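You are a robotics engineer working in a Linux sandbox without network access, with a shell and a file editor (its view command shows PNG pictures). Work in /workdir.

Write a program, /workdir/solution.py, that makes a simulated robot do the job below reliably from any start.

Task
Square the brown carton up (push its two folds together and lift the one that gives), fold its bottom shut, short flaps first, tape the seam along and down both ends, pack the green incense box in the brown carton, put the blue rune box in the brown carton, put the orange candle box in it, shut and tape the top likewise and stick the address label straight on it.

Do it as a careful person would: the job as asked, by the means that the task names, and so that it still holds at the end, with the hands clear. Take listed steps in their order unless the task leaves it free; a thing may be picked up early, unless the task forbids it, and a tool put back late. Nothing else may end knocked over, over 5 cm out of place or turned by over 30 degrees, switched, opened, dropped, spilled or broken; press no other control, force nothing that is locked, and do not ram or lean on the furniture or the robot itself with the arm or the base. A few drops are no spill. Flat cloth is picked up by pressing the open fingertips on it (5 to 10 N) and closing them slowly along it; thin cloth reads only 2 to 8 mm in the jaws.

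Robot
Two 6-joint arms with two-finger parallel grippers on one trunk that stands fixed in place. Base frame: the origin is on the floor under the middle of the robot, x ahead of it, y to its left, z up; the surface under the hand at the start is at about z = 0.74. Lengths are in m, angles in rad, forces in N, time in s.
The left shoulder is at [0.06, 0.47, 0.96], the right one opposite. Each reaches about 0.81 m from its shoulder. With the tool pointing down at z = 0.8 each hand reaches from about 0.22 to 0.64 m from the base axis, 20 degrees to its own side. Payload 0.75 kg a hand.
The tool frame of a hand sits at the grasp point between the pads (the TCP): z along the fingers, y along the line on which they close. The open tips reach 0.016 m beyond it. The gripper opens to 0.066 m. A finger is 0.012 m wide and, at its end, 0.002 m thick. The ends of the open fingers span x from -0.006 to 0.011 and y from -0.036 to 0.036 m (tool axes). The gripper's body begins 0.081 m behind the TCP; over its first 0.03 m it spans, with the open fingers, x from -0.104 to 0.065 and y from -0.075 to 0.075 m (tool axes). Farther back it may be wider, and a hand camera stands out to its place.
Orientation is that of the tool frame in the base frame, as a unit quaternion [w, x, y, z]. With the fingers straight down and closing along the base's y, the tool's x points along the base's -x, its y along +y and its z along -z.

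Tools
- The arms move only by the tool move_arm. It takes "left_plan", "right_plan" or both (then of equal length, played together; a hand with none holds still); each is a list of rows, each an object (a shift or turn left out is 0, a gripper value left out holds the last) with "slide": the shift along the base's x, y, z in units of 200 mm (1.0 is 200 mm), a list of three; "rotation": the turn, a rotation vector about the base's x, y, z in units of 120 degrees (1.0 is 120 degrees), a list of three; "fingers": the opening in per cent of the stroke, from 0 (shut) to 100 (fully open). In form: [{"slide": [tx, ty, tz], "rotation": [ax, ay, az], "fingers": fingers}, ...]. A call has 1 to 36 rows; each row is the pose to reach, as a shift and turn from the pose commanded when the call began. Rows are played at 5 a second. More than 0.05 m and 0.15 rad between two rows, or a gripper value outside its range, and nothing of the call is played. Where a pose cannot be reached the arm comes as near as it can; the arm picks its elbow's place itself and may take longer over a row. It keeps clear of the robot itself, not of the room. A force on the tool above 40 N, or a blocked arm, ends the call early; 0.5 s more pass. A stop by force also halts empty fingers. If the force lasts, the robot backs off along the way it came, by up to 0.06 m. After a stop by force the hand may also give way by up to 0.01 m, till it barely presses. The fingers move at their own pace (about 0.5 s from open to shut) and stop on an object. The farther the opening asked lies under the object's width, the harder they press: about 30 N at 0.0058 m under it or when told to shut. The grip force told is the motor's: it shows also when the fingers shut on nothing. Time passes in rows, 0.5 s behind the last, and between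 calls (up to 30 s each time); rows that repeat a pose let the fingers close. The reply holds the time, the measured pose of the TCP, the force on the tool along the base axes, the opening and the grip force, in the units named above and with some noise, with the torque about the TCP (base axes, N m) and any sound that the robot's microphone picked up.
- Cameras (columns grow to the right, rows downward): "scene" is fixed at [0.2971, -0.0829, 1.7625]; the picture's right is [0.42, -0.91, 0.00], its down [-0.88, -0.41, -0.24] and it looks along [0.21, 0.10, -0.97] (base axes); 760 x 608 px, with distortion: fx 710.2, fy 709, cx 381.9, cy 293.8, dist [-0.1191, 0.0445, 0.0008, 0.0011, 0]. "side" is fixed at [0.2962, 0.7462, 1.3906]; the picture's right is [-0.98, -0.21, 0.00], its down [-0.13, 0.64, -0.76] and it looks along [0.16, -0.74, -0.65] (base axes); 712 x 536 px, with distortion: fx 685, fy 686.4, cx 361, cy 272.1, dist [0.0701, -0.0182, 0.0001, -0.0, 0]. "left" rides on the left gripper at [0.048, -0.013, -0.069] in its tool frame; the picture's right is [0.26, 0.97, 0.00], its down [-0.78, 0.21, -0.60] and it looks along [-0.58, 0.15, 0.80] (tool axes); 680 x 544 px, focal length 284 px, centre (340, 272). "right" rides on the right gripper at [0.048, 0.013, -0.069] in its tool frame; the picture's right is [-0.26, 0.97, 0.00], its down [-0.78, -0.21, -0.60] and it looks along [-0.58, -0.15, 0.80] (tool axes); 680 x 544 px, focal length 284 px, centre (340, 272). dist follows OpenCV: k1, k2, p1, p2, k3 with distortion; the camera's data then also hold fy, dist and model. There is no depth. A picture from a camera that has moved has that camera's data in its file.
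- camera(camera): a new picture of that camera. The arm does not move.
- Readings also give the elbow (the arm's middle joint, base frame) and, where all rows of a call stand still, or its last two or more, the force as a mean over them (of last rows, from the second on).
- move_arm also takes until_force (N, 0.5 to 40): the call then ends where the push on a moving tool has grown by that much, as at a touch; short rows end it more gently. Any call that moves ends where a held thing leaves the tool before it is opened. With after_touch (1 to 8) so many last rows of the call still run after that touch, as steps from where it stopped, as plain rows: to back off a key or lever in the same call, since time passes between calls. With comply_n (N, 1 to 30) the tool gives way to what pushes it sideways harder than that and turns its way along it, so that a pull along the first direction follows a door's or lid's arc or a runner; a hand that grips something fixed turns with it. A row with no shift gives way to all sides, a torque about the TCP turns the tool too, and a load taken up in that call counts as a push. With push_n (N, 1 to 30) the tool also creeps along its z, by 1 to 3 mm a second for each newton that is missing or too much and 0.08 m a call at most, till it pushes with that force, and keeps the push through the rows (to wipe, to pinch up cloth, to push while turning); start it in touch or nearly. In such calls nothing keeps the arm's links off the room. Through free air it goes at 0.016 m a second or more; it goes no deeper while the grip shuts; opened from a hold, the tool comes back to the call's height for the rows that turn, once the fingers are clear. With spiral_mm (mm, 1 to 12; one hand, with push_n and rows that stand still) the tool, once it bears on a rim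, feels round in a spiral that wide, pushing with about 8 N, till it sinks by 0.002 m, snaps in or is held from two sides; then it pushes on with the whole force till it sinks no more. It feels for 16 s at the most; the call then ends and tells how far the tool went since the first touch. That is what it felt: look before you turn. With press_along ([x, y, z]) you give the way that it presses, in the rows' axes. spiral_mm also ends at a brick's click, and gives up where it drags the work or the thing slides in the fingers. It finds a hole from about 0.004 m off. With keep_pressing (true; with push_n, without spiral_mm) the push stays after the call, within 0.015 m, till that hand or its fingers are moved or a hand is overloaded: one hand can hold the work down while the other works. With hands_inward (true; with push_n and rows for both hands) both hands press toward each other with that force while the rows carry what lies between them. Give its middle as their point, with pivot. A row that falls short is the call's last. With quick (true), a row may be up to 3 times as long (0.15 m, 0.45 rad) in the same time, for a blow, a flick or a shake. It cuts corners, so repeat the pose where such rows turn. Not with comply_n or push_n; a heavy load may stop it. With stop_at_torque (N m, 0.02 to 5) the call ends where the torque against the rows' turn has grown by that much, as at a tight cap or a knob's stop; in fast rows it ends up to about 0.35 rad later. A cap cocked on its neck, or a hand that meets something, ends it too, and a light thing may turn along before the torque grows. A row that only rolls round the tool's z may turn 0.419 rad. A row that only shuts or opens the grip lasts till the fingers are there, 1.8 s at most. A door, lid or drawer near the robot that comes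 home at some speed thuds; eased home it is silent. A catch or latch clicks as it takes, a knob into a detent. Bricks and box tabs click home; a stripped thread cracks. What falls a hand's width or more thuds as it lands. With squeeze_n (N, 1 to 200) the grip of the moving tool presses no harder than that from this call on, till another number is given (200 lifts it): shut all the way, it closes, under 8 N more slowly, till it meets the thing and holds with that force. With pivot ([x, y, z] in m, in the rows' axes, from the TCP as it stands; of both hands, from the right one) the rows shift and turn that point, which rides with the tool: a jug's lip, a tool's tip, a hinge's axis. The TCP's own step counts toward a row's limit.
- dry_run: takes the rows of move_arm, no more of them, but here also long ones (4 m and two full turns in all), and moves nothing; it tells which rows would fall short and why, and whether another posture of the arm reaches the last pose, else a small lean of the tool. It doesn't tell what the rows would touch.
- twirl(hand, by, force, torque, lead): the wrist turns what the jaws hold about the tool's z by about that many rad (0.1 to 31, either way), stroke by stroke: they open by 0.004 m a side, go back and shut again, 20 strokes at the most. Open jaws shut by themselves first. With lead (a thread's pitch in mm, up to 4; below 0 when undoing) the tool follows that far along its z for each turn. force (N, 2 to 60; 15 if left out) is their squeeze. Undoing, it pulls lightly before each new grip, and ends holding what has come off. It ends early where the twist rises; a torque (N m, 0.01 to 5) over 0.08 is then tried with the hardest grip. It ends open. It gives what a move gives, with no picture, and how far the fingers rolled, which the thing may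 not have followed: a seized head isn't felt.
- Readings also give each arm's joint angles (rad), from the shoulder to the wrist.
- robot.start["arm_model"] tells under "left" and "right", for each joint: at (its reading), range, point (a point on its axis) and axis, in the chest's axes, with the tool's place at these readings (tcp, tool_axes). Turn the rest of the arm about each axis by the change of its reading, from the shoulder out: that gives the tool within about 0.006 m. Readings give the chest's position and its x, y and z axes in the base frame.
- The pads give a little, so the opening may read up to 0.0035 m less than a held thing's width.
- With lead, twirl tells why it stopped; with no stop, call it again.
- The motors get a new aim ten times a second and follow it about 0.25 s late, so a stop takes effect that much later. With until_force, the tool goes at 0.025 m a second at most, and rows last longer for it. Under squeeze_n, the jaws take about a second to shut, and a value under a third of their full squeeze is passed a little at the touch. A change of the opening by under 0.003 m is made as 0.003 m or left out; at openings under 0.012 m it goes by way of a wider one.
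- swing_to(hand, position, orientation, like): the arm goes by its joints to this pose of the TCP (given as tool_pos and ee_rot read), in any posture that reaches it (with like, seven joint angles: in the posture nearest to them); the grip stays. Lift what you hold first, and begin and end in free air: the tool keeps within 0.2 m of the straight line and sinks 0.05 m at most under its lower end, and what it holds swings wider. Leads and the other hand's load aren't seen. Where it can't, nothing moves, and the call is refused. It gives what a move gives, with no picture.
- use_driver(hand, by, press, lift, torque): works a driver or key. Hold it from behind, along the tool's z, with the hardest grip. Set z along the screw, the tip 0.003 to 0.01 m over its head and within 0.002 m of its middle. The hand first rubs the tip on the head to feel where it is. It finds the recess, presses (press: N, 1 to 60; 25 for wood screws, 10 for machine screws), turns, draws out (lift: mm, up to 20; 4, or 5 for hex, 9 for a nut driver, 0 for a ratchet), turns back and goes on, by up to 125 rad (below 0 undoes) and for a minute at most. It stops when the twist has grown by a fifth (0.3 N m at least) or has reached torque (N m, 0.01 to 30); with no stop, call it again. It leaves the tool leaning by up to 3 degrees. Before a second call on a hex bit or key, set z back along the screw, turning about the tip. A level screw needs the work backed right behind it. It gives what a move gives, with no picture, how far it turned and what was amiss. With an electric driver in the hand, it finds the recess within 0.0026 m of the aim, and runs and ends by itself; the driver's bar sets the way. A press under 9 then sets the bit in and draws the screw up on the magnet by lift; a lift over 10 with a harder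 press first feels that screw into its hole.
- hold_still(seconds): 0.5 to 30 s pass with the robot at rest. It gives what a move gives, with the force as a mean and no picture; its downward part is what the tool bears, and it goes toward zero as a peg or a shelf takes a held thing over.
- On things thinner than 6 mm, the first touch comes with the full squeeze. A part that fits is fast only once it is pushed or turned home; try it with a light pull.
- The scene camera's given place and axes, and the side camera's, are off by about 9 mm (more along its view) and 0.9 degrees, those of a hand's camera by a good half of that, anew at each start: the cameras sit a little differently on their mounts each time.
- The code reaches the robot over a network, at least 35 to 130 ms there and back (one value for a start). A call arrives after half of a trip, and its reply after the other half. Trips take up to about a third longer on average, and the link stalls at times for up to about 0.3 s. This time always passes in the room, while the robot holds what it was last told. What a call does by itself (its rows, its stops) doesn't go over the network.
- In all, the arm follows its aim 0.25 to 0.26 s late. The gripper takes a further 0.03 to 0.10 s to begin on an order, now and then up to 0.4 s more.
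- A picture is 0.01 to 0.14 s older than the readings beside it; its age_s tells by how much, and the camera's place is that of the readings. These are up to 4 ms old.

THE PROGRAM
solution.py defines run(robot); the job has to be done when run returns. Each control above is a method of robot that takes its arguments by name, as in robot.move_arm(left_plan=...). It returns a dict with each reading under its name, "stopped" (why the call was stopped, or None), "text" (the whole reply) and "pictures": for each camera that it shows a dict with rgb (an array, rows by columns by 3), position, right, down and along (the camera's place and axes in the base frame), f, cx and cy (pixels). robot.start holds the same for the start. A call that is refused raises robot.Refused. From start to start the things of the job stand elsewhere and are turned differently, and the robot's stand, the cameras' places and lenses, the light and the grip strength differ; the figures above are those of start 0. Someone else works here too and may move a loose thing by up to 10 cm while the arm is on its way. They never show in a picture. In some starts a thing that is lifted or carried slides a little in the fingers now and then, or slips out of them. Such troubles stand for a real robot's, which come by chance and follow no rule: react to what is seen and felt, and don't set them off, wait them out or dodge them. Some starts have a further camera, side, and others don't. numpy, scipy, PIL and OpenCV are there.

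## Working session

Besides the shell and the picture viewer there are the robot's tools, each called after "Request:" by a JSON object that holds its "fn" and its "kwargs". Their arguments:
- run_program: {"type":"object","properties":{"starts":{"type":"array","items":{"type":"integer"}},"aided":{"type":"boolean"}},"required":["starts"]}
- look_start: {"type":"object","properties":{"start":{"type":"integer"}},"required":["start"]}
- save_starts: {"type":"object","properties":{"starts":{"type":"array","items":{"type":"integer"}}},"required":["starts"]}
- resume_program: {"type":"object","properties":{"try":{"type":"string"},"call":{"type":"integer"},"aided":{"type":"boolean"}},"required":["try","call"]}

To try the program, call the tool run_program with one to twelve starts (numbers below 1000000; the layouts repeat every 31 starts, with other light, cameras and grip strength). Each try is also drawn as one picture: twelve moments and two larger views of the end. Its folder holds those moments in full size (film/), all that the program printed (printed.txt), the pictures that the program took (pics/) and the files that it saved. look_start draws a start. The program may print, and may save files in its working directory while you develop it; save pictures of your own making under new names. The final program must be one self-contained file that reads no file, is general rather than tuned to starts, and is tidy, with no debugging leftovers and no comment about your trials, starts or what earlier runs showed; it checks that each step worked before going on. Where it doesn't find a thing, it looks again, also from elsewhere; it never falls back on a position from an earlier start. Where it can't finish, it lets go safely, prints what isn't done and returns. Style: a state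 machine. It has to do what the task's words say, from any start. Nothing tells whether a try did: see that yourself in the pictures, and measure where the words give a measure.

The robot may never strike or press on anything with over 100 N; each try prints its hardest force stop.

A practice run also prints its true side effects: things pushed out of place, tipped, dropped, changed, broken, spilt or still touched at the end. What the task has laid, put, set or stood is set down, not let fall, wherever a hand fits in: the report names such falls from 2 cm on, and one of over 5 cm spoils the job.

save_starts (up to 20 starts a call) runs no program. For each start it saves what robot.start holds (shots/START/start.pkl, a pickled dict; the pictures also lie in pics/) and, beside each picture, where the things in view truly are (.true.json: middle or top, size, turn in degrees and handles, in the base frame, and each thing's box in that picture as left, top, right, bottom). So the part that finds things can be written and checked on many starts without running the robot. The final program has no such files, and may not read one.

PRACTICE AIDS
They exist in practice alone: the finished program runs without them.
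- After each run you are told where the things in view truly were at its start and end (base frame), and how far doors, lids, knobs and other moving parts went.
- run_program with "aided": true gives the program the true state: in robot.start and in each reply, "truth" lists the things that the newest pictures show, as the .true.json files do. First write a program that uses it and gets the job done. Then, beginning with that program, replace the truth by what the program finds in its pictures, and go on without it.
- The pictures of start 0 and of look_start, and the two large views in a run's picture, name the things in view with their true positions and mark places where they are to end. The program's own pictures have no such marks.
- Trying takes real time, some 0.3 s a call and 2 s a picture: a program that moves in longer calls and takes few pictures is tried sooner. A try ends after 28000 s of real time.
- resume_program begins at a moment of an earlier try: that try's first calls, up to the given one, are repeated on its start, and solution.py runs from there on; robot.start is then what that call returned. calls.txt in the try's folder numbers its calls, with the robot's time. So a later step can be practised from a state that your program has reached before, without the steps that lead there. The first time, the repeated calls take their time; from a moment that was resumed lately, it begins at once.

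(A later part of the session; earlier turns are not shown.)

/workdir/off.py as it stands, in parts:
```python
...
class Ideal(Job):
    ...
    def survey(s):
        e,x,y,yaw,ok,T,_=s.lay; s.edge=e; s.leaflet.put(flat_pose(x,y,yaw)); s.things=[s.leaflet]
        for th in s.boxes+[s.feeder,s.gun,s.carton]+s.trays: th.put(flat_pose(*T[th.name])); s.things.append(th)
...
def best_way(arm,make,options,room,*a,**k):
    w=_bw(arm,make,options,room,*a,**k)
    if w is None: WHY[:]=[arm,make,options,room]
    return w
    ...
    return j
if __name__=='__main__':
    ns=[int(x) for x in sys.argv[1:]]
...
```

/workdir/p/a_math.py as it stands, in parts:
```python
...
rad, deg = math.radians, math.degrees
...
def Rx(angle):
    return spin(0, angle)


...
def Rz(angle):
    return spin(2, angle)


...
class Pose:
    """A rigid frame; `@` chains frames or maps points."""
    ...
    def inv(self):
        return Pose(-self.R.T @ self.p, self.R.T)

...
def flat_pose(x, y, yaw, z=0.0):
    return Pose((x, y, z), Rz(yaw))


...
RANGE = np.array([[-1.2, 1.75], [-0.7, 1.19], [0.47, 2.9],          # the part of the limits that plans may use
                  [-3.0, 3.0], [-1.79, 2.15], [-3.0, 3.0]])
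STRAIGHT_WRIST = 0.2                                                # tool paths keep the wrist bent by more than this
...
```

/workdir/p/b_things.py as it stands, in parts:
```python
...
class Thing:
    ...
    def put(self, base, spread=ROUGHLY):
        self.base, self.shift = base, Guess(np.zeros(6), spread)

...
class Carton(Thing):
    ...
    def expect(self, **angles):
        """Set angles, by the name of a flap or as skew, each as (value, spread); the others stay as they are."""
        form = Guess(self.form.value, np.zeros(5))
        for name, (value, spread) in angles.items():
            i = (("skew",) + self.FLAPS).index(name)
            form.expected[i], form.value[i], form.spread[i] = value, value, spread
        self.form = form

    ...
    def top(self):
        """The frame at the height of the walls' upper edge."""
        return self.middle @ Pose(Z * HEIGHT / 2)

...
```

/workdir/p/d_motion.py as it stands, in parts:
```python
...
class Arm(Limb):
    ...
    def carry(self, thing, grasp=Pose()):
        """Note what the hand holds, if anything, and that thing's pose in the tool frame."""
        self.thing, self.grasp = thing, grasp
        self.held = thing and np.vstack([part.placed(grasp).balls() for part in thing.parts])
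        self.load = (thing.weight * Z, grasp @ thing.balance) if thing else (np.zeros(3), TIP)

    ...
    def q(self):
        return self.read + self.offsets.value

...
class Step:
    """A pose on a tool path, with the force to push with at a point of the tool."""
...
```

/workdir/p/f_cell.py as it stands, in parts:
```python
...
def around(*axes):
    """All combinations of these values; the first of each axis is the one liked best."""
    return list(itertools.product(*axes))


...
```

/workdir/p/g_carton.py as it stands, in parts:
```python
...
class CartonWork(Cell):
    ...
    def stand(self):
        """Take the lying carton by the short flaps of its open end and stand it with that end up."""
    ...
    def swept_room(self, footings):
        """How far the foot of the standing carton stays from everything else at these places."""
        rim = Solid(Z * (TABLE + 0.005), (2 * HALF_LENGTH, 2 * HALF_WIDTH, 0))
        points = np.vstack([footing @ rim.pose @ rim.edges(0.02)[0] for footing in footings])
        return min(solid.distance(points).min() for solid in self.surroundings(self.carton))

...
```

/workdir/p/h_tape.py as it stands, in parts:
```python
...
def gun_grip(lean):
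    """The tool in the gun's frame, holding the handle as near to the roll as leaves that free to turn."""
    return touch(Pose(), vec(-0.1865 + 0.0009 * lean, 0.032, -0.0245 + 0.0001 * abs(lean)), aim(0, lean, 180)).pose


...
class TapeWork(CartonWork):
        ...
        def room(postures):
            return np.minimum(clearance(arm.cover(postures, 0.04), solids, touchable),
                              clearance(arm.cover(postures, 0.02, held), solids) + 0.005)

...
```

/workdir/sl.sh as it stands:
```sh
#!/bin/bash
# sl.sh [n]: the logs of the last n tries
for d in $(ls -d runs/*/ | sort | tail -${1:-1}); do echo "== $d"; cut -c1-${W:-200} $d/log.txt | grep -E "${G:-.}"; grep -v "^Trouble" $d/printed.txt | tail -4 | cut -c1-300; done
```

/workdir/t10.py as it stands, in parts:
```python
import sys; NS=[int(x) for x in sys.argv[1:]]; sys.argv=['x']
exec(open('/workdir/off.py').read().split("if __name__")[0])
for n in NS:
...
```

Request:
{"fn": "resume_program", "kwargs": {"try": "074_start42", "call": 508, "aided": true}}

```text
start 42: the program ran to its end; ended at 1040 s after 140 calls; force stops 0; side effects: order gun is still touched; picture: runs/078_start42/film.png
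truly, at the start (base frame, m): brown carton middle [0.492, 0.033, 0.742], turned -91.0 degrees; green incense box middle [0.415, 0.285, 0.762], turned -87.0 degrees; brown carton inside top [0.447, 0.034, 0.818], turned -91.0 degrees; blue rune box middle [0.485, -0.582, 0.765], turned 2.0 degrees; orange candle box middle [0.458, -0.484, 0.774], turned 13.0 degrees; address label middle [0.55, 0.285, 0.824], turned -90.0 degrees; brown carton left bottom flap middle [0.407, 0.07, 0.748], turned to 0.0 degrees (shut 90.0, open 0.0); brown carton front bottom flap middle [0.403, 0.035, 0.742], turned to 0.0 degrees (shut 90.0, open 0.0); brown carton left wall middle [0.492, 0.069, 0.748], turned to 2.0 degrees (shut 90.0, open 0.0); order board middle [0.515, 0.285, 0.744], turned -90.0 degrees; brown carton left top flap middle [0.577, 0.068, 0.748], turned to 0.0 degrees (shut 90.0, open 0.0); label feeder middle [0.576, 0.285, 0.786], turned -90.0 degrees; brown carton back bottom flap middle [0.401, -0.115, 0.751], turned to 0.0 degrees (shut 90.0, open 0.0); brown carton front top flap middle [0.58, 0.032, 0.742], turned to 0.0 degrees (shut 90.0, open 0.0); brown carton back wall middle [0.49, -0.116, 0.751], turned to 178.0 degrees (shut 90.0, open 0.0); brown carton back top flap middle [0.579, -0.118, 0.751], turned to 0.0 degrees (shut 90.0, open 0.0)
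truly, at the end (base frame, m): brown carton middle [0.47, 0.004, 0.792], turned -31.0 degrees; green incense box middle [0.416, -0.095, 0.76], turned -32.0 degrees; blue rune box middle [0.484, -0.063, 0.763], turned 150.0 degrees; address label middle [0.55, 0.285, 0.824], turned -90.0 degrees; red tape gun middle [0.613, -0.171, 1.041], turned 123.0 degrees; brown carton right top flap middle [0.496, -0.102, 0.839], turned to 90.0 degrees (shut 90.0, open 0.0); brown carton right wall middle [0.529, -0.121, 0.792], turned to 88.0 degrees (shut 90.0, open 0.0); brown carton back top flap middle [0.416, -0.098, 0.843], turned to 90.3 degrees (shut 90.0, open 0.0); brown carton front top flap middle [0.451, -0.029, 0.843], turned to 90.3 degrees (shut 90.0, open 0.0); brown carton left wall middle [0.337, -0.006, 0.792], turned to 88.0 degrees (shut 90.0, open 0.0); brown carton left top flap middle [0.371, -0.025, 0.839], turned to 90.0 degrees (shut 90.0, open 0.0); brown carton back wall middle [0.396, -0.131, 0.792], turned to 92.0 degrees (shut 90.0, open 0.0); brown carton right bottom flap middle [0.496, -0.102, 0.745], turned to 89.7 degrees (shut 90.0, open 0.0); carton leaflet middle [0.865, -0.04, 0.873], turned -90.0 degrees; brown carton front bottom flap middle [0.451, -0.029, 0.742], turned to 90.0 degrees (shut 90.0, open 0.0); order board middle [0.515, 0.285, 0.744], turned -90.0 degrees
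truly, parts that move: brown carton left bottom flap turns from 90 (shut) to 0 (open) degrees: 0 at the start, 0 to 0 on the way, 0 at the end; brown carton front bottom flap turns from 90 (shut) to 0 (open) degrees: 0 at the start, 0 to 90 on the way, 90 at the end; brown carton left wall turns from 90 (shut) to 0 (open) degrees: 2 at the start, 2 to 88 on the way, 88 at the end; brown carton left top flap turns from 90 (shut) to 0 (open) degrees: 0 at the start, 0 to 90 on the way, 90 at the end; brown carton back bottom flap turns from 90 (shut) to 0 (open) degrees: 0 at the start, 0 to 0 on the way, 0 at the end; brown carton front top flap turns from 90 (shut) to 0 (open) degrees: 0 at the start, 0 to 90.3 on the way, 90.3 at the end; brown carton back wall turns from 90 (shut) to 0 (open) degrees: 178 at the start, 92 to 178 on the way, 92 at the end; brown carton back top flap turns from 90 (shut) to 0 (open) degrees: 0 at the start, 0 to 90.3 on the way, 90.3 at the end
```

```bash
cd /workdir; ./sl.sh 1
```

```text
== runs/078_start42/
  #510 swing_to was refused: it found no way there; nothing moved
slope 95
push0.0 car(-3,-72,-52)-31 F[ 0.5 -1.3 -0.6] w19.5 read(-131,2,-51) off(1,10,1) 
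push2.0 car(-3,-72,-52)-31 F[3.1 0.3 0.3] w19.5 read(-131,2,-51) off(1,9,1) 
push4.0 car(-3,-72,-52)-31 F[4.7 0.2 0.7] w19.8 read(-129,2,-50) off(-1,8,1) 
push5.0 car(-3,-72,-52)-31 F[5.1 1.3 0.4] w20.0 read(-124,-0,-49) off(-8,9,3) rip
climb ['', '', '', '', 'r', '', 'r', '']
top car(-3,-72,-52)-31 F[ 3.  -1.7 -1.5] w20.8 read(-114,-2,-4) off(-16,7,1) 
off car(-3,-72,-52)-31 F[0.3 0.4 0.2] w19.5 read(-99,1,24) off(-2,0,0) 
land car(-3,-72,-52)-31 F[ 0.2 -0.4 -0.9] w19.5 read(-99,-0,18) off(-0,3,1) 
press ['', '', 'r', '', '']
pressed car(-3,-72,-52)-31 F[ 0.9  1.7 -9.2] w19.5 read(-100,1,14) off(-1,2,0) 
run ['', 'r', 'r', '', 'r', '']
lift ['', '', '', '', '', '', 'SNAP', '']
slope 120
push0.0 car(-3,-72,-52)-31 F[-0.1 -2.6  0.2] w19.5 read(-130,3,-53) off(-1,4,2) 
push2.0 car(-3,-72,-52)-31 F[ 2.9  0.  -1. ] w19.5 read(-129,1,-51) off(-0,2,2) 
push4.0 car(-3,-72,-52)-31 F[ 4.5 -0.7 -1.3] w19.5 read(-128,1,-51) off(-4,3,0) rip
climb ['', '', '', 'SNAPr', '', '', '', '']
top car(-3,-71,-52)-31 F[ 3.2 -1.1 -1.9] w20.5 read(-119,-1,-4) off(-13,1,-4) 
off car(-3,-71,-52)-31 F[0.3 1.  0.8] w19.5 read(-98,0,21) off(-2,1,1) 
land car(-3,-71,-52)-31 F[-0.4 -1.2 -0.5] w19.5 read(-99,-1,15) off(-3,1,0) 
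press ['', 'r', '', '', '']
pressed car(-3,-71,-52)-31 F[  0.3   0.6 -10.4] w19.5 read(-99,-1,14) off(0,-2,-0) 
run ['', 'r', '', 'r', 'r', '']
lift ['', '', '', '', '', '', '', 'SNAP']
slope 138
push0.0 car(-3,-71,-52)-31 F[ 0.7  0.1 -0.3] w19.5 read(-129,0,-52) off(-2,1,1) 
push2.0 car(-3,-71,-52)-31 F[ 3.1  1.3 -0.9] w19.5 read(-128,-0,-51) off(-4,1,1) 
push3.0 car(-3,-71,-52)-31 F[ 3.7  0.4 -1.7] w19.5 read(-127,-0,-49) off(-6,1,0) rip
climb ['', '', '', '', '', '', '', '']
top car(-3,-71,-52)-31 F[ 3.  -1.1 -2. ] w19.8 read(-124,-0,-2) off(-8,4,-2) 
off car(-3,-71,-52)-31 F[0.6 2.3 0.3] w19.2 read(-97,-0,21) off(-2,3,1) 
land car(-3,-71,-52)-31 F[0.4 1.5 0.5] w19.2 read(-98,-2,16) off(-3,4,0) 
press ['', 'SNAPr', '', '', '']
pressed car(-3,-71,-52)-31 F[ 1.8  5.3 -9.7] w19.2 read(-99,-2,14) off(-2,4,-0) 
run ['', 'r', '', 'r', 'r', '']
lift ['', '', '', '', '', '', 'SNAP', '']
calls 648 cpu 3
```

```bash
cd /workdir; export OMP_NUM_THREADS=1 OPENBLAS_NUM_THREADS=1; cat > t17.py <<'E'
exec(open('/workdir/off.py').read().split("if __name__")[0])
j=Ideal(6); j.survey(); j.things.remove(j.gun); c=j.carton; c.expect(skew=(90,0),**{n:(90,0) for n in c.FLAPS}); arm=j.right
def path(top,grasp,low,S):
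    def at(x,z,s): return Step(top@Pose((x,0,z),Rx(rad(-90))@Rz(rad(180-s)))@grasp.inv())
    return [at(-0.15,0.03,92),at(-0.146,-0.045,S),at(-0.12,-0.045,S),at(-0.12,0,S),at(-0.12,0.026,100),at(-0.1,0.015,92),at(0,0.015,88),at(0.054,0.015,60),at(0.116,0.015,45),at(0.139,0.002,low),at(0.115,-0.045,low),at(0.126,-0.045,60),at(0.17,0.07,65)]
def lim(q):
    m=np.c_[q-RANGE[:,0],RANGE[:,1]-q,np.abs(q[:,4])-STRAIGHT_WRIST]; i,k=np.unravel_index(m.argmin(),m.shape); return f'{"l h s".split()[k//6]}{k%6}'
for x,y,h in around((0.42,0.45),(-0.09,-0.05,-0.01),(112,122,132,142)):
    out=[]
    for shut in (False,True):
      for lean in (-22,-15,-8,0,7):
        g=gun_grip(lean).inv(); arm.carry(j.gun,g); c.bottom_shut=shut; c.stand(); c.put(flat_pose(x,y,rad(h))); s='   -   '
        for low in (5,10,15,20,25,32):
            w=best_way(arm,lambda:path(c.top,g,low,135),[()],j.room(arm,0.02,moving=[c]),least=0.006)
            if w and w.ease>0.03: s='%2d/%02d%s'%(low,w.ease*100,lim(w.postures)); break
        out.append(s)
      out.append('|')
    print(x,'%5.2f'%y,h,*out)
for n in range(31):
    j=Ideal(n); j.survey(); j.carton.expect(skew=(90,0)); j.carton.stand(); x=max(0.43,j.edge+0.08)
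    print(n,'%.2f'%min([y for y in np.r_[-0.14:0.05:0.01] if j.swept_room([flat_pose(x,y,rad(125))])>0.004] or [9]),end='; ')
E
python3 t17.py
```

```text
0.42 -0.09 112  5/17h1  5/12h1 10/08h1 20/04l2 32/03l2 |    -       -       -       -       -    |
0.42 -0.09 122  5/31h0  5/27h0  5/25h0  5/21h1  5/10s0 | 25/28h1 32/32h0 32/29h0 25/25h0 25/23h1 |
0.42 -0.09 132  5/28h0  5/24h0  5/21h0  5/18h0  5/08s0 | 32/34h0 32/30h0 32/27h0 32/24h0 25/19h0 |
0.42 -0.09 142  5/28h0  5/23h0  5/19h0  5/14h0  5/10s0 | 32/29h1 32/31h0 32/26h0 32/22h0 25/16h0 |
0.42 -0.05 112 20/07h1 32/15h1    -       -       -    | 32/08h1 32/04h1    -       -       -    |
0.42 -0.05 122  5/20h1  5/17h1  5/13h1 10/07h1 20/04l2 | 25/18h1 32/24h1 32/23h1 25/12h1 25/06h1 |
0.42 -0.05 132  5/28h0  5/24h0  5/21h0  5/18h0  5/06s0 | 32/33h0 32/29h0 32/26h0 32/23h0 25/19h0 |
0.42 -0.05 142  5/27h0  5/22h0  5/18h0  5/14h0  5/07s0 | 32/27h1 32/29h0 32/26h0 32/22h0 25/16h0 |
0.42 -0.01 112    -       -       -       -       -    |    -       -       -       -       -    |
0.42 -0.01 122 10/06h1 15/04h1 25/03l2    -       -    | 25/05h1 32/10h1 32/07h1    -       -    |
0.42 -0.01 132  5/24h1  5/22h1  5/19h1  5/14h1  5/04s0 | 32/26h1 32/27h1 32/25h0 32/23h0 25/15h1 |
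0.42 -0.01 142  5/26h0  5/22h0  5/18h0  5/15h0  5/03s0 | 32/24h1 32/27h1 32/25h0 32/21h0 25/16h0 |
0.45 -0.09 112  5/14h1  5/09h1 10/04h1 25/07l2    -    | 20/09h1 20/07h1 20/04h1 32/12h1 32/03h1 |
0.45 -0.09 122  5/31h1  5/29h1  5/25h1  5/20h1  5/08s0 | 25/27h1 20/23h1 20/22h1 15/14h1 15/10h1 |
0.45 -0.09 132  5/35h0  5/31h0  5/27h0  5/24h0  5/06s0 | 25/34h1 32/37h1 32/33h0 32/30h0 25/25h0 |
0.45 -0.09 142  5/35h0  5/30h0  5/26h0  5/21h0  5/10s0 | 32/22h1 32/24h1 32/26h1 32/26h1 25/23h0 |
0.45 -0.05 112 25/08h1 32/09l2    -       -       -    | 32/05h1    -       -       -       -    |
0.45 -0.05 122  5/19h1  5/16h1  5/11h1 10/05h1 25/04s0 | 25/16h1 20/12h1 20/09h1 20/05h1 25/04h1 |
0.45 -0.05 132  5/33h0  5/30h0  5/26h0  5/23s0  5/04s0 | 25/29h1 32/35h0 32/32h0 32/29h0 25/25h0 |
0.45 -0.05 142  5/34h0  5/29h0  5/25h0  5/21h0  5/05s0 | 32/20h1 32/22h1 32/24h1 32/25h1 25/23h0 |
0.45 -0.01 112    -       -       -       -       -    |    -       -       -       -       -    |
0.45 -0.01 122 10/03h1 20/06h1 32/12l2    -       -    | 32/08h1 32/08h1 32/05h1    -       -    |
0.45 -0.01 132  5/23h1  5/21h1  5/18h1  5/13h1    -    | 25/19h1 32/25h1 32/26h1 32/25h1 25/15h1 |
0.45 -0.01 142  5/32h0  5/28h0  5/24h0  5/19s0    -    | 32/17h1 32/20h1 32/22h1 32/22h1 25/22s0 |
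0 -0.12; 1 -0.14; 2 -0.11; 3 -0.13; 4 -0.14; 5 -0.10; 6 -0.14; 7 -0.14; 8 -0.13; 9 -0.14; 10 -0.14; 11 -0.14; 12 -0.14; 13 -0.14; 14 -0.12; 15 -0.14; 16 -0.07; 17 -0.14; 18 -0.12; 19 -0.12; 20 -0.14; 21 -0.14; 22 -0.10; 23 -0.14; 24 -0.12; 25 -0.13; 26 -0.07; 27 -0.08; 28 -0.14; 29 -0.06; 30 -0.14; 
```

```bash
cd /workdir; ls; wc -l p/*.py; cat p/a_math.py p/b_things.py
```

```text
__pycache__
an1.py
an10.py
an11.py
an12.py
an2.py
an3.py
an4.py
an5.py
an6.py
an7.py
an8.py
an9.py
ck.py
core.py
crop.py
ed.py
ex
last.sh
lib.py
mk.sh
mosaic.py
off.py
old
p
par.sh
pics
rd.py
res.sh
runs
sent.py
shots
show.sh
sl.sh
solution.py
src
start0
t1.py
t10.py
t11.py
t12.py
t13.py
t14.py
t15.py
t16.py
t17.py
t2.py
t3.py
t4.py
t5.py
t6.py
t7.py
t8.py
t8b.py
t9.py
v
   239 p/a_math.py
   207 p/b_things.py
   293 p/c_sight.py
   239 p/d_motion.py
   116 p/e_plan.py
   275 p/f_cell.py
   411 p/g_carton.py
   260 p/h_tape.py
   122 p/i_pack.py
   137 p/j_job.py
   106 p/z_dbg.py
  2405 total
"""Erect a carton, tape it, pack three boxes, shut it and label it, with two soft arms."""

import itertools
import math
from collections import Counter
from enum import Enum
from functools import partial

import cv2
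import numpy as np
from scipy.spatial.transform import Rotation

X, Y, Z = np.eye(3)
rad, deg = math.radians, math.degrees


class Trouble(Exception):
    """A step did not turn out as it should."""


class NoWay(Trouble):
    """No way was found to do a step; nothing has moved."""


# ------------------------------------------------------------------ geometry

def vec(*numbers):
    return np.array(numbers, float)


def norm(v):
    return float(np.linalg.norm(v))


def unit(v):
    return v / np.maximum(np.linalg.norm(v, axis=-1, keepdims=True), 1e-12)


def wrap(angle, period=2 * math.pi):
    return (angle + period / 2) % period - period / 2


def ramp(start, end, step):
    """Values from start (left out) to end, at most a step apart."""
    return np.linspace(start, end, max(1, math.ceil(abs(end - start) / step)) + 1)[1:]


def rv(v):
    """Rotation matrix of a rotation vector."""
    return cv2.Rodrigues(np.array(v, float))[0]


def lg(R):
    """Rotation vector of a rotation matrix."""
    w = vec(R[2, 1] - R[1, 2], R[0, 2] - R[2, 0], R[1, 0] - R[0, 1]) / 2
    s, c = norm(w), (R[0, 0] + R[1, 1] + R[2, 2] - 1) / 2
    if c < -0.9:
        return Rotation.from_matrix(R).as_rotvec()
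    return w if s < 1e-9 else w * (math.atan2(s, c) / s)


def spin(axis, angle):
    """Rotation matrix, or matrices, about a coordinate axis."""
    i, j, R = (axis + 1) % 3, (axis + 2) % 3, np.zeros(np.shape(angle) + (3, 3))
    c, s = np.cos(angle), np.sin(angle)
    R[..., axis, axis], R[..., i, i], R[..., j, j], R[..., j, i], R[..., i, j] = 1, c, c, s, -s
    return R


def Rx(angle):
    return spin(0, angle)


def Ry(angle):
    return spin(1, angle)


def Rz(angle):
    return spin(2, angle)


def from_quat(q):
    return Rotation.from_quat(np.roll(q, -1)).as_matrix()


def to_quat(R):
    return np.roll(Rotation.from_matrix(R).as_quat(), 1).tolist()


class Pose:
    """A rigid frame; `@` chains frames or maps points."""

    def __init__(self, p=(0, 0, 0), R=None):
        self.p = np.array(p, float)
        self.R = np.eye(3) if R is None else R

    def __matmul__(self, other):
        if isinstance(other, Pose):
            return Pose(self.p + self.R @ other.p, self.R @ other.R)
        return np.asarray(other, float) @ self.R.T + self.p

    def inv(self):
        return Pose(-self.R.T @ self.p, self.R.T)

    def moved(self, shift):
        return Pose(self.p + shift, self.R)

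    def backed(self, distance):
        return self.moved(-self.R[:, 2] * distance)

    def toward(self, other, t):
        return Pose(self.p + (other.p - self.p) * t, rv(lg(other.R @ self.R.T) * t) @ self.R)

    def gap(self, other):
        return norm(other.p - self.p), norm(lg(other.R @ self.R.T))

    @property
    def yaw(self):
        return math.atan2(self.R[1, 0], self.R[0, 0])


def flat_pose(x, y, yaw, z=0.0):
    return Pose((x, y, z), Rz(yaw))


def aim(heading, lean, roll=0.0):
    """Tool axes (angles in degrees): fingers down, leant so that they point towards the heading."""
    return Rz(rad(heading)) @ Ry(rad(180 - lean)) @ Rz(rad(roll))


class Guess:
    """Numbers to be estimated: what is expected, how far off that may be (0: fixed) and the best value so far."""

    def __init__(self, expected, spread):
        self.expected, self.spread = np.array(expected, float), np.array(spread, float)
        self.value = self.expected.copy()

    @property
    def pose(self):
        return Pose(self.value[:3], rv(self.value[3:]))


# ------------------------------------------------------------------ arm model

UPPER_ARM, FOREARM, HAND_LENGTH, ELBOW_BEND = 0.30594, 0.3, 0.1997, 0.1974
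LIMITS = np.array([[-3.054, 3.054], [-1.815, 1.2217], [0.035, 3.107],
                   [-3.054, 3.054], [-1.8326, 2.199], [-3.054, 3.054]])
RANGE = np.array([[-1.2, 1.75], [-0.7, 1.19], [0.47, 2.9],          # the part of the limits that plans may use
                  [-3.0, 3.0], [-1.79, 2.15], [-3.0, 3.0]])
STRAIGHT_WRIST = 0.2                                                # tool paths keep the wrist bent by more than this
STIFFNESS = vec(78, 340, 320, 48, 110, 25)
STROKE = 0.066
TIP, FORE_CORNER, REAR_CORNER = vec(0.003, 0, 0.016), vec(-0.003, 0, 0.016), vec(0.0095, 0, 0.016)

# The hand as balls (x, y, z, radius; tool frame). A finger's y counts from its pad.
FINGER_BALLS = np.array([(x, r, z, r) for z, r, across in (
    (13.5, 2.5, (-1, 7)), (5, 3.5, (-3.5, 9)), (-5, 5, (-6, 10)), (-17, 7.5, (-8, 11)), (-33, 10.5, (-11, 12)),
    (-52, 14, (-14, 14)), (-72, 15, (-8, 8))) for x in across]) / 1000
HAND_BALLS = np.array([(0, y, -97, 18) for y in (-60, -30, 0, 30, 60)] + [
    (53, 0, -83, 17), (32, 0, -97, 12), (-82, 0, -118, 28), (-45, 0, -118, 18), (0, 0, -125, 32), (0, 0, -162, 31),
    (0, 0, -200, 37)]) / 1000
FINGERTIPS = 20         # so many of an arm's first balls make up the fingers' free ends


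class Limb:
    """The geometry of the left arm (side 1) or the right one (side -1)."""

    def __init__(self, side):
        self.side, self.mounting = side, Guess(np.zeros(3), (0.004, 0.0025, 0.0025))

    @property
    def shoulder(self):
        return vec(0.06, 0.47 * self.side, 0.96) + self.mounting.value

    def chain(self, q):
        """For one posture or many: the tool's pose, the elbow, the wrist and the joints' axes."""
        m = -self.side
        R = Rz(m * q[..., 0]) @ Ry(q[..., 1] + ELBOW_BEND)
        elbow, pitch = self.shoulder + R[..., 2] * UPPER_ARM, R[..., 1]
        R = R @ Ry(q[..., 2] - ELBOW_BEND)
        wrist, fore = elbow + R[..., 2] * FOREARM, R[..., 2]
        R = R @ Rz(m * q[..., 3])
        nod = R[..., 1]
        R = R @ Ry(q[..., 4]) @ Rz(m * q[..., 5])
        return Pose(wrist + R[..., 2] * HAND_LENGTH, R), elbow, wrist, (m * Z, pitch, pitch, m * fore, nod, m * R[..., 2])

    def fk(self, q):
        return self.chain(q)[0]

    def jacobian(self, q):
        tool, elbow, wrist, axes = self.chain(q)
        points = np.array([self.shoulder] * 2 + [elbow] + [wrist] * 3)
        return tool, np.vstack([np.cross(axes, tool.p - points).T, np.transpose(axes)])

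    def ik(self, poses, bend):
        """Postures for these poses with the wrist bent one way (1) or the other (-1); too far gives a straight elbow."""
        m, R = -self.side, np.array([pose.R for pose in poses])
        w = np.array([pose.p for pose in poses]) - R[..., 2] * HAND_LENGTH - self.shoulder
        c = ((w * w).sum(-1) - UPPER_ARM ** 2 - FOREARM ** 2) / (2 * UPPER_ARM * FOREARM)
        waist, elbow = np.arctan2(w[:, 1], w[:, 0]), np.arccos(np.clip(c, -1, 1))
        lift = (np.arctan2(np.hypot(w[:, 0], w[:, 1]), w[:, 2])
                - np.arctan2(FOREARM * np.sin(elbow), UPPER_ARM + FOREARM * np.cos(elbow)))
        M = bend * np.swapaxes(Rz(waist) @ Ry(lift + elbow), 1, 2) @ R
        return np.column_stack([m * waist, lift - ELBOW_BEND, elbow + ELBOW_BEND - np.maximum(c - 1, 0),
                                m * np.arctan2(M[:, 1, 2], M[:, 0, 2]), bend * np.arccos(np.clip(bend * M[:, 2, 2], -1, 1)),
                                m * np.arctan2(M[:, 2, 1], -M[:, 2, 0])])

    def sag_and_friction(self, q):
        """How far a joint's command has to lead its reading: against gravity, and against friction."""
        tool, elbow, wrist, axes = self.chain(q)
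        base, along = self.shoulder, tool.R[:, 2]
        links = [(0.8, base + (elbow - base) * 0.7), (0.32, elbow + (wrist - elbow) * 0.35),
                 (0.41, elbow + (wrist - elbow) * 0.8), (0.1, wrist + along * 0.04),
                 (0.55, wrist + along * 0.1 - tool.R[:, 0] * 0.01)]
        torque, mass, moment = np.zeros(6), 0.0, np.zeros(3)
        for j, pivot in zip(range(5, 0, -1), (wrist, wrist, wrist, elbow, base)):
            mass, moment = mass + links[j - 1][0], moment + links[j - 1][0] * links[j - 1][1]
            lever = moment - mass * pivot
            torque[j] = 9.81 * (lever[0] * axes[j][1] - lever[1] * axes[j][0])
        sag = vec(0, -1.85, 0.9, 0, -1.0, 0) - vec(0, 2.85, 2.9, 16, 7, 0) * torque
        return sag * 1e-3, vec(4.9, 4.0 + 1.2 * abs(torque[1]), 8.5, 4.3, 3.2, 7.5) * 1e-3

    def cover(self, postures, opening, held=None):
        """Middles (posture, ball, 3) and radii of the balls that cover the arm and what it holds."""
        fingers = [(FINGER_BALLS + vec(0, opening / 2, 0, 0)) * vec(1, side, 1, 1) for side in (1, -1)]
        own = np.vstack([np.stack(fingers, 1).reshape(-1, 4), HAND_BALLS] + ([] if held is None else [held]))
        tool, elbow, wrist, _ = self.chain(postures)
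        links = [wrist + (elbow - wrist) * t for t in np.linspace(0.15, 1, 7)]
        links += [elbow + (self.shoulder - elbow) * t for t in (0.2, 0.4, 0.6)]
        middles = np.concatenate([tool.p[:, None] + own[:, :3] @ np.swapaxes(tool.R, 1, 2), np.stack(links, 1)], 1)
        return middles, np.r_[own[:, 3], 0.04, 0.04, 0.034, 0.03, 0.03, 0.035, 0.05, 0.05, 0.05, 0.05]


def ease(postures):
    """How far a run of postures stays from what an arm cannot do (rad); below 0 it cannot follow it."""
    if len(postures) > 1 and np.abs(np.diff(postures, axis=0)).max() > 2.5:
        return -1.0
    return float(min((postures - RANGE[:, 0]).min(), (RANGE[:, 1] - postures).min(),
                     np.abs(postures[:, 4]).min() - STRAIGHT_WRIST))


# ------------------------------------------------------------------ things

TABLE, TRAY = 0.74, 0.749
LENGTH, WIDTH, HEIGHT, BOARD, FLAP = 0.22, 0.15, 0.101, 0.0035, 0.075
HALF_LENGTH, HALF_WIDTH = LENGTH / 2 + BOARD, WIDTH / 2 + BOARD
HINGE = {"left": 0.0472, "right": 0.0472, "near": 0.0513, "far": 0.0513}
ON_FLAPS, ON_BOTTOM = HINGE["near"] + FLAP, HINGE["near"] + BOARD / 2
BOXES = {"green incense box": ("green", (0.15, 0.036, 0.026)), "blue rune box": ("blue", (0.085, 0.052, 0.032)),
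         "orange candle box": ("orange", (0.055, 0.055, 0.05))}
LABEL_LENGTH, LABEL_WIDTH, FEEDER_TOP = 0.114, 0.076, 0.824
ROLLER = 0.0125
ROUGHLY, CLOSELY = (0.03, 0.03, 0, 0, 0, 0.3), (0.004, 0.004, 0, 0, 0, 0.04)       # spreads of a pose on a level top


class Solid:
    """A box shape, or a drum about its z: the pose of its middle, its size and its colour."""

    def __init__(self, pose, size, colour=None, drum=False):
        self.pose = pose if isinstance(pose, Pose) else Pose(pose)
        self.half, self.colour, self.drum = np.asarray(size, float) / 2, colour, drum

    def placed(self, frame):
        return Solid(frame @ self.pose, self.half * 2, self.colour, self.drum)

    def distance(self, points):
        """Signed distance of points from its surface."""
        local = (points - self.pose.p) @ self.pose.R
        d = np.abs(local) - self.half
        if self.drum:
            d[..., 0], d[..., 1] = np.hypot(local[..., 0], local[..., 1]) - self.half[0], -1
        return np.linalg.norm(np.maximum(d, 0), axis=-1) + np.minimum(d.max(axis=-1), 0)

    def corners(self):
        if self.drum:
            return self.pose @ self.edges(0.02)[0]
        return self.pose @ (self.half * np.array(list(itertools.product((-1, 1), repeat=3))))

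    def edges(self, step):
        """Points along its edges and the edges' directions, in its own frame."""
        if self.drum:
            angle = ramp(0, 2 * math.pi, min(0.6, step / self.half[0]))
            rim = Rz(np.tile(angle, 2))
            return rim[..., 0] * self.half[0] + np.repeat([Z, -Z], len(angle), 0) * self.half[2], rim[..., 1]
        points, directions = [], []
        for axis in np.flatnonzero(self.half > step / 2):
            along, n = np.eye(3)[axis], round(2 * self.half[axis] / step)
            run = ((np.arange(n) + 0.5) / n * 2 - 1)[:, None] * along
            points += [(run + np.insert(signs, axis, 0)) * self.half for signs in itertools.product((-1, 1), repeat=2)]
            directions += [np.tile(along, (4 * n, 1))]
        return np.vstack(points), np.vstack(directions)

    def hit(self, eye, rays):
        """How far along each ray from the eye it is met (inf if not), and its normal there."""
        o, d = (eye - self.pose.p) @ self.pose.R, rays @ self.pose.R + 1e-12
        near, far = (-self.half * np.sign(d) - o) / d, (self.half * np.sign(d) - o) / d
        if self.drum:
            a, b = (d[:, :2] ** 2).sum(1), d[:, :2] @ o[:2]
            root = b * b - a * (o[:2] @ o[:2] - self.half[0] ** 2)
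            root = np.sign(root) * np.sqrt(np.abs(root))
            near[:, :2], far[:, :2] = ((-b - root) / a)[:, None], ((-b + root) / a)[:, None]
        depth = near.max(1)
        return np.where((depth < far.min(1)) & (depth > 0), depth, np.inf), self.pose.R.T[near.argmax(1)]

    def balls(self):
        """Rows (x, y, z, radius) of balls that roughly fill it."""
        radius = max(self.half.min(), 0.006)
        grid = [np.linspace(-1, 1, math.ceil(h / radius * 1.3)) * (h - radius) if h > radius else [0] for h in self.half]
        middles = self.pose @ np.array(list(itertools.product(*grid)))
        middles = middles[self.distance(middles) < -0.7 * self.half.min()]
        return np.column_stack([middles, np.full(len(middles), radius)])


class Thing:
    """Solids that move as one. Its pose is a base, a correction that is being estimated, and how it rests."""

    def __init__(self, name, parts, rest=Pose(), symmetry=2 * math.pi, weight=0.0, balance=(0, 0, 0)):
        self.name, self.parts, self.rest, self.symmetry = name, parts, rest, symmetry
        self.weight, self.balance = weight, balance
        self.base = self.shift = None
        self.put(Pose())

    def put(self, base, spread=ROUGHLY):
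        self.base, self.shift = base, Guess(np.zeros(6), spread)

    @property
    def ground(self):
        return self.base @ self.shift.pose

    @property
    def pose(self):
        return self.ground @ self.rest

    def solids(self):
        pose = self.pose
        return [part.placed(pose) for part in self.shape()]

    @property
    def centre(self):
        return np.mean([solid.pose.p for solid in self.solids()], axis=0)

    def shape(self):
        return self.parts

    def guesses(self):
        return [self.shift]


class Carton(Thing):
    """The carton about the middle of its walls: x along it to the left, y to the near wall, z to the end in work.

    Its form is the angle between its walls, then how far each flap of that end is folded (degrees).
    """

    FLAPS = tuple(HINGE)

    def __init__(self):
        super().__init__("brown carton", [])
        self.form, self.bottom_shut = Guess((2, 0, 0, 0, 0), np.zeros(5)), False
        self.contents = {}              # boxes, with their poses on the frame of its top
        self.lay()

    def lay(self):
        self.rest, self.lying = Pose(Z * (TABLE + HALF_WIDTH), Rx(-math.pi / 2)), True

    def stand(self):
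        self.rest, self.lying = Pose(Z * (TABLE + self.foot)), False

    def expect(self, **angles):
        """Set angles, by the name of a flap or as skew, each as (value, spread); the others stay as they are."""
        form = Guess(self.form.value, np.zeros(5))
        for name, (value, spread) in angles.items():
            i = (("skew",) + self.FLAPS).index(name)
            form.expected[i], form.value[i], form.spread[i] = value, value, spread
        self.form = form

    @property
    def foot(self):
        return ON_BOTTOM if self.bottom_shut else ON_FLAPS

    @property
    def skew(self):
        return self.form.value[0]

    def flap(self, name):
        return self.form.value[1 + self.FLAPS.index(name)]

    @property
    def middle(self):
        return self.pose @ Pose(-X * WIDTH / 2 * math.cos(rad(self.skew)))

    @property
    def top(self):
        """The frame at the height of the walls' upper edge."""
        return self.middle @ Pose(Z * HEIGHT / 2)

    def shape(self):
        """The four walls, the four flaps of the end in work, the other four, then what is inside."""
        across = -vec(math.cos(rad(self.skew)), math.sin(rad(self.skew)), 0)
        near = Y * WIDTH / 2
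        sides = ((near + (X * LENGTH + across * WIDTH) / 2, across, WIDTH),
                 (near + (across * WIDTH - X * LENGTH) / 2, -across, WIDTH),
                 (near, X, LENGTH), (near + across * WIDTH, -X, LENGTH))
        walls, flaps = [], {1: [], -1: []}
        for name, (inner, along, width) in zip(self.FLAPS, sides):
            wall = Pose(inner, np.column_stack([along, (-along[1], along[0], 0), Z])) @ Pose(Y * BOARD / 2)
            walls.append(Solid(wall, (width, BOARD, HEIGHT), "card"))
            for end, angle in ((1, self.flap(name)), (-1, 90.0 * self.bottom_shut)):
                plate = wall @ Pose(Z * end * HINGE[name], Rx(end * rad(angle))) @ Pose(Z * end * FLAP / 2)
                flaps[end].append(Solid(plate, (width - 0.004, BOARD, FLAP), "card"))
        inside = [Solid(pose.moved(Z * HEIGHT / 2), box.parts[0].half * 2) for box, pose in self.contents.items()]
        return walls + flaps[1] + flaps[-1] + inside

    def guesses(self):
        return [self.shift, self.form]


def make_box(name):
    colour, size = BOXES[name]
    return Thing(name, [Solid(Pose(), size, colour)], Pose(Z * (TRAY + size[2] / 2)), math.pi, weight=0.8)


def make_gun():
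    """The tape gun about its roller: x from the handle to the roller, y to the roll, z up as it lies."""
    return Thing("tape gun", [Solid((-0.229, 0.032, 0), (0.129, 0.02, 0.03), "red"),
                              Solid((-0.105, 0.059, 0), (0.074, 0.074, 0.05), "red", drum=True),
                              Solid((-0.105, 0.059, 0), (0.107, 0.107, 0.048), "tape", drum=True),
                              Solid((0, 0, 0), (0.025, 0.025, 0.052), "dark", drum=True),
                              Solid((-0.09, 0.02, -0.0275), (0.19, 0.05, 0.003))],
                 Pose(Z * (TRAY + 0.029)), weight=5.9, balance=(-0.12, 0.04, 0))


def make_feeder():
    """The feeder about its label, x from the label's free end inwards."""
    return Thing("label feeder", [Solid(Pose(), (LABEL_LENGTH, LABEL_WIDTH, 0.0006), "white"),
                                  Solid((0.03, 0, -0.0385), (0.109, 0.118, 0.073), "dark")], Pose(Z * FEEDER_TOP))


def make_tray(name, length, width):
    return Thing(name, [Solid(Pose(), (length, width, TRAY - TABLE), "card")], Pose(Z * (TRAY + TABLE) / 2), math.pi)


def make_leaflet():
    """The leaflet about the middle of its foot; it leans towards x."""
    sheet = Pose(R=Ry(rad(30))) @ Pose(Z * 0.15)
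    return Thing("leaflet", [Solid(sheet, (0.003, 0.42, 0.3), "white")], Pose(Z * (TABLE + 0.004)))
```

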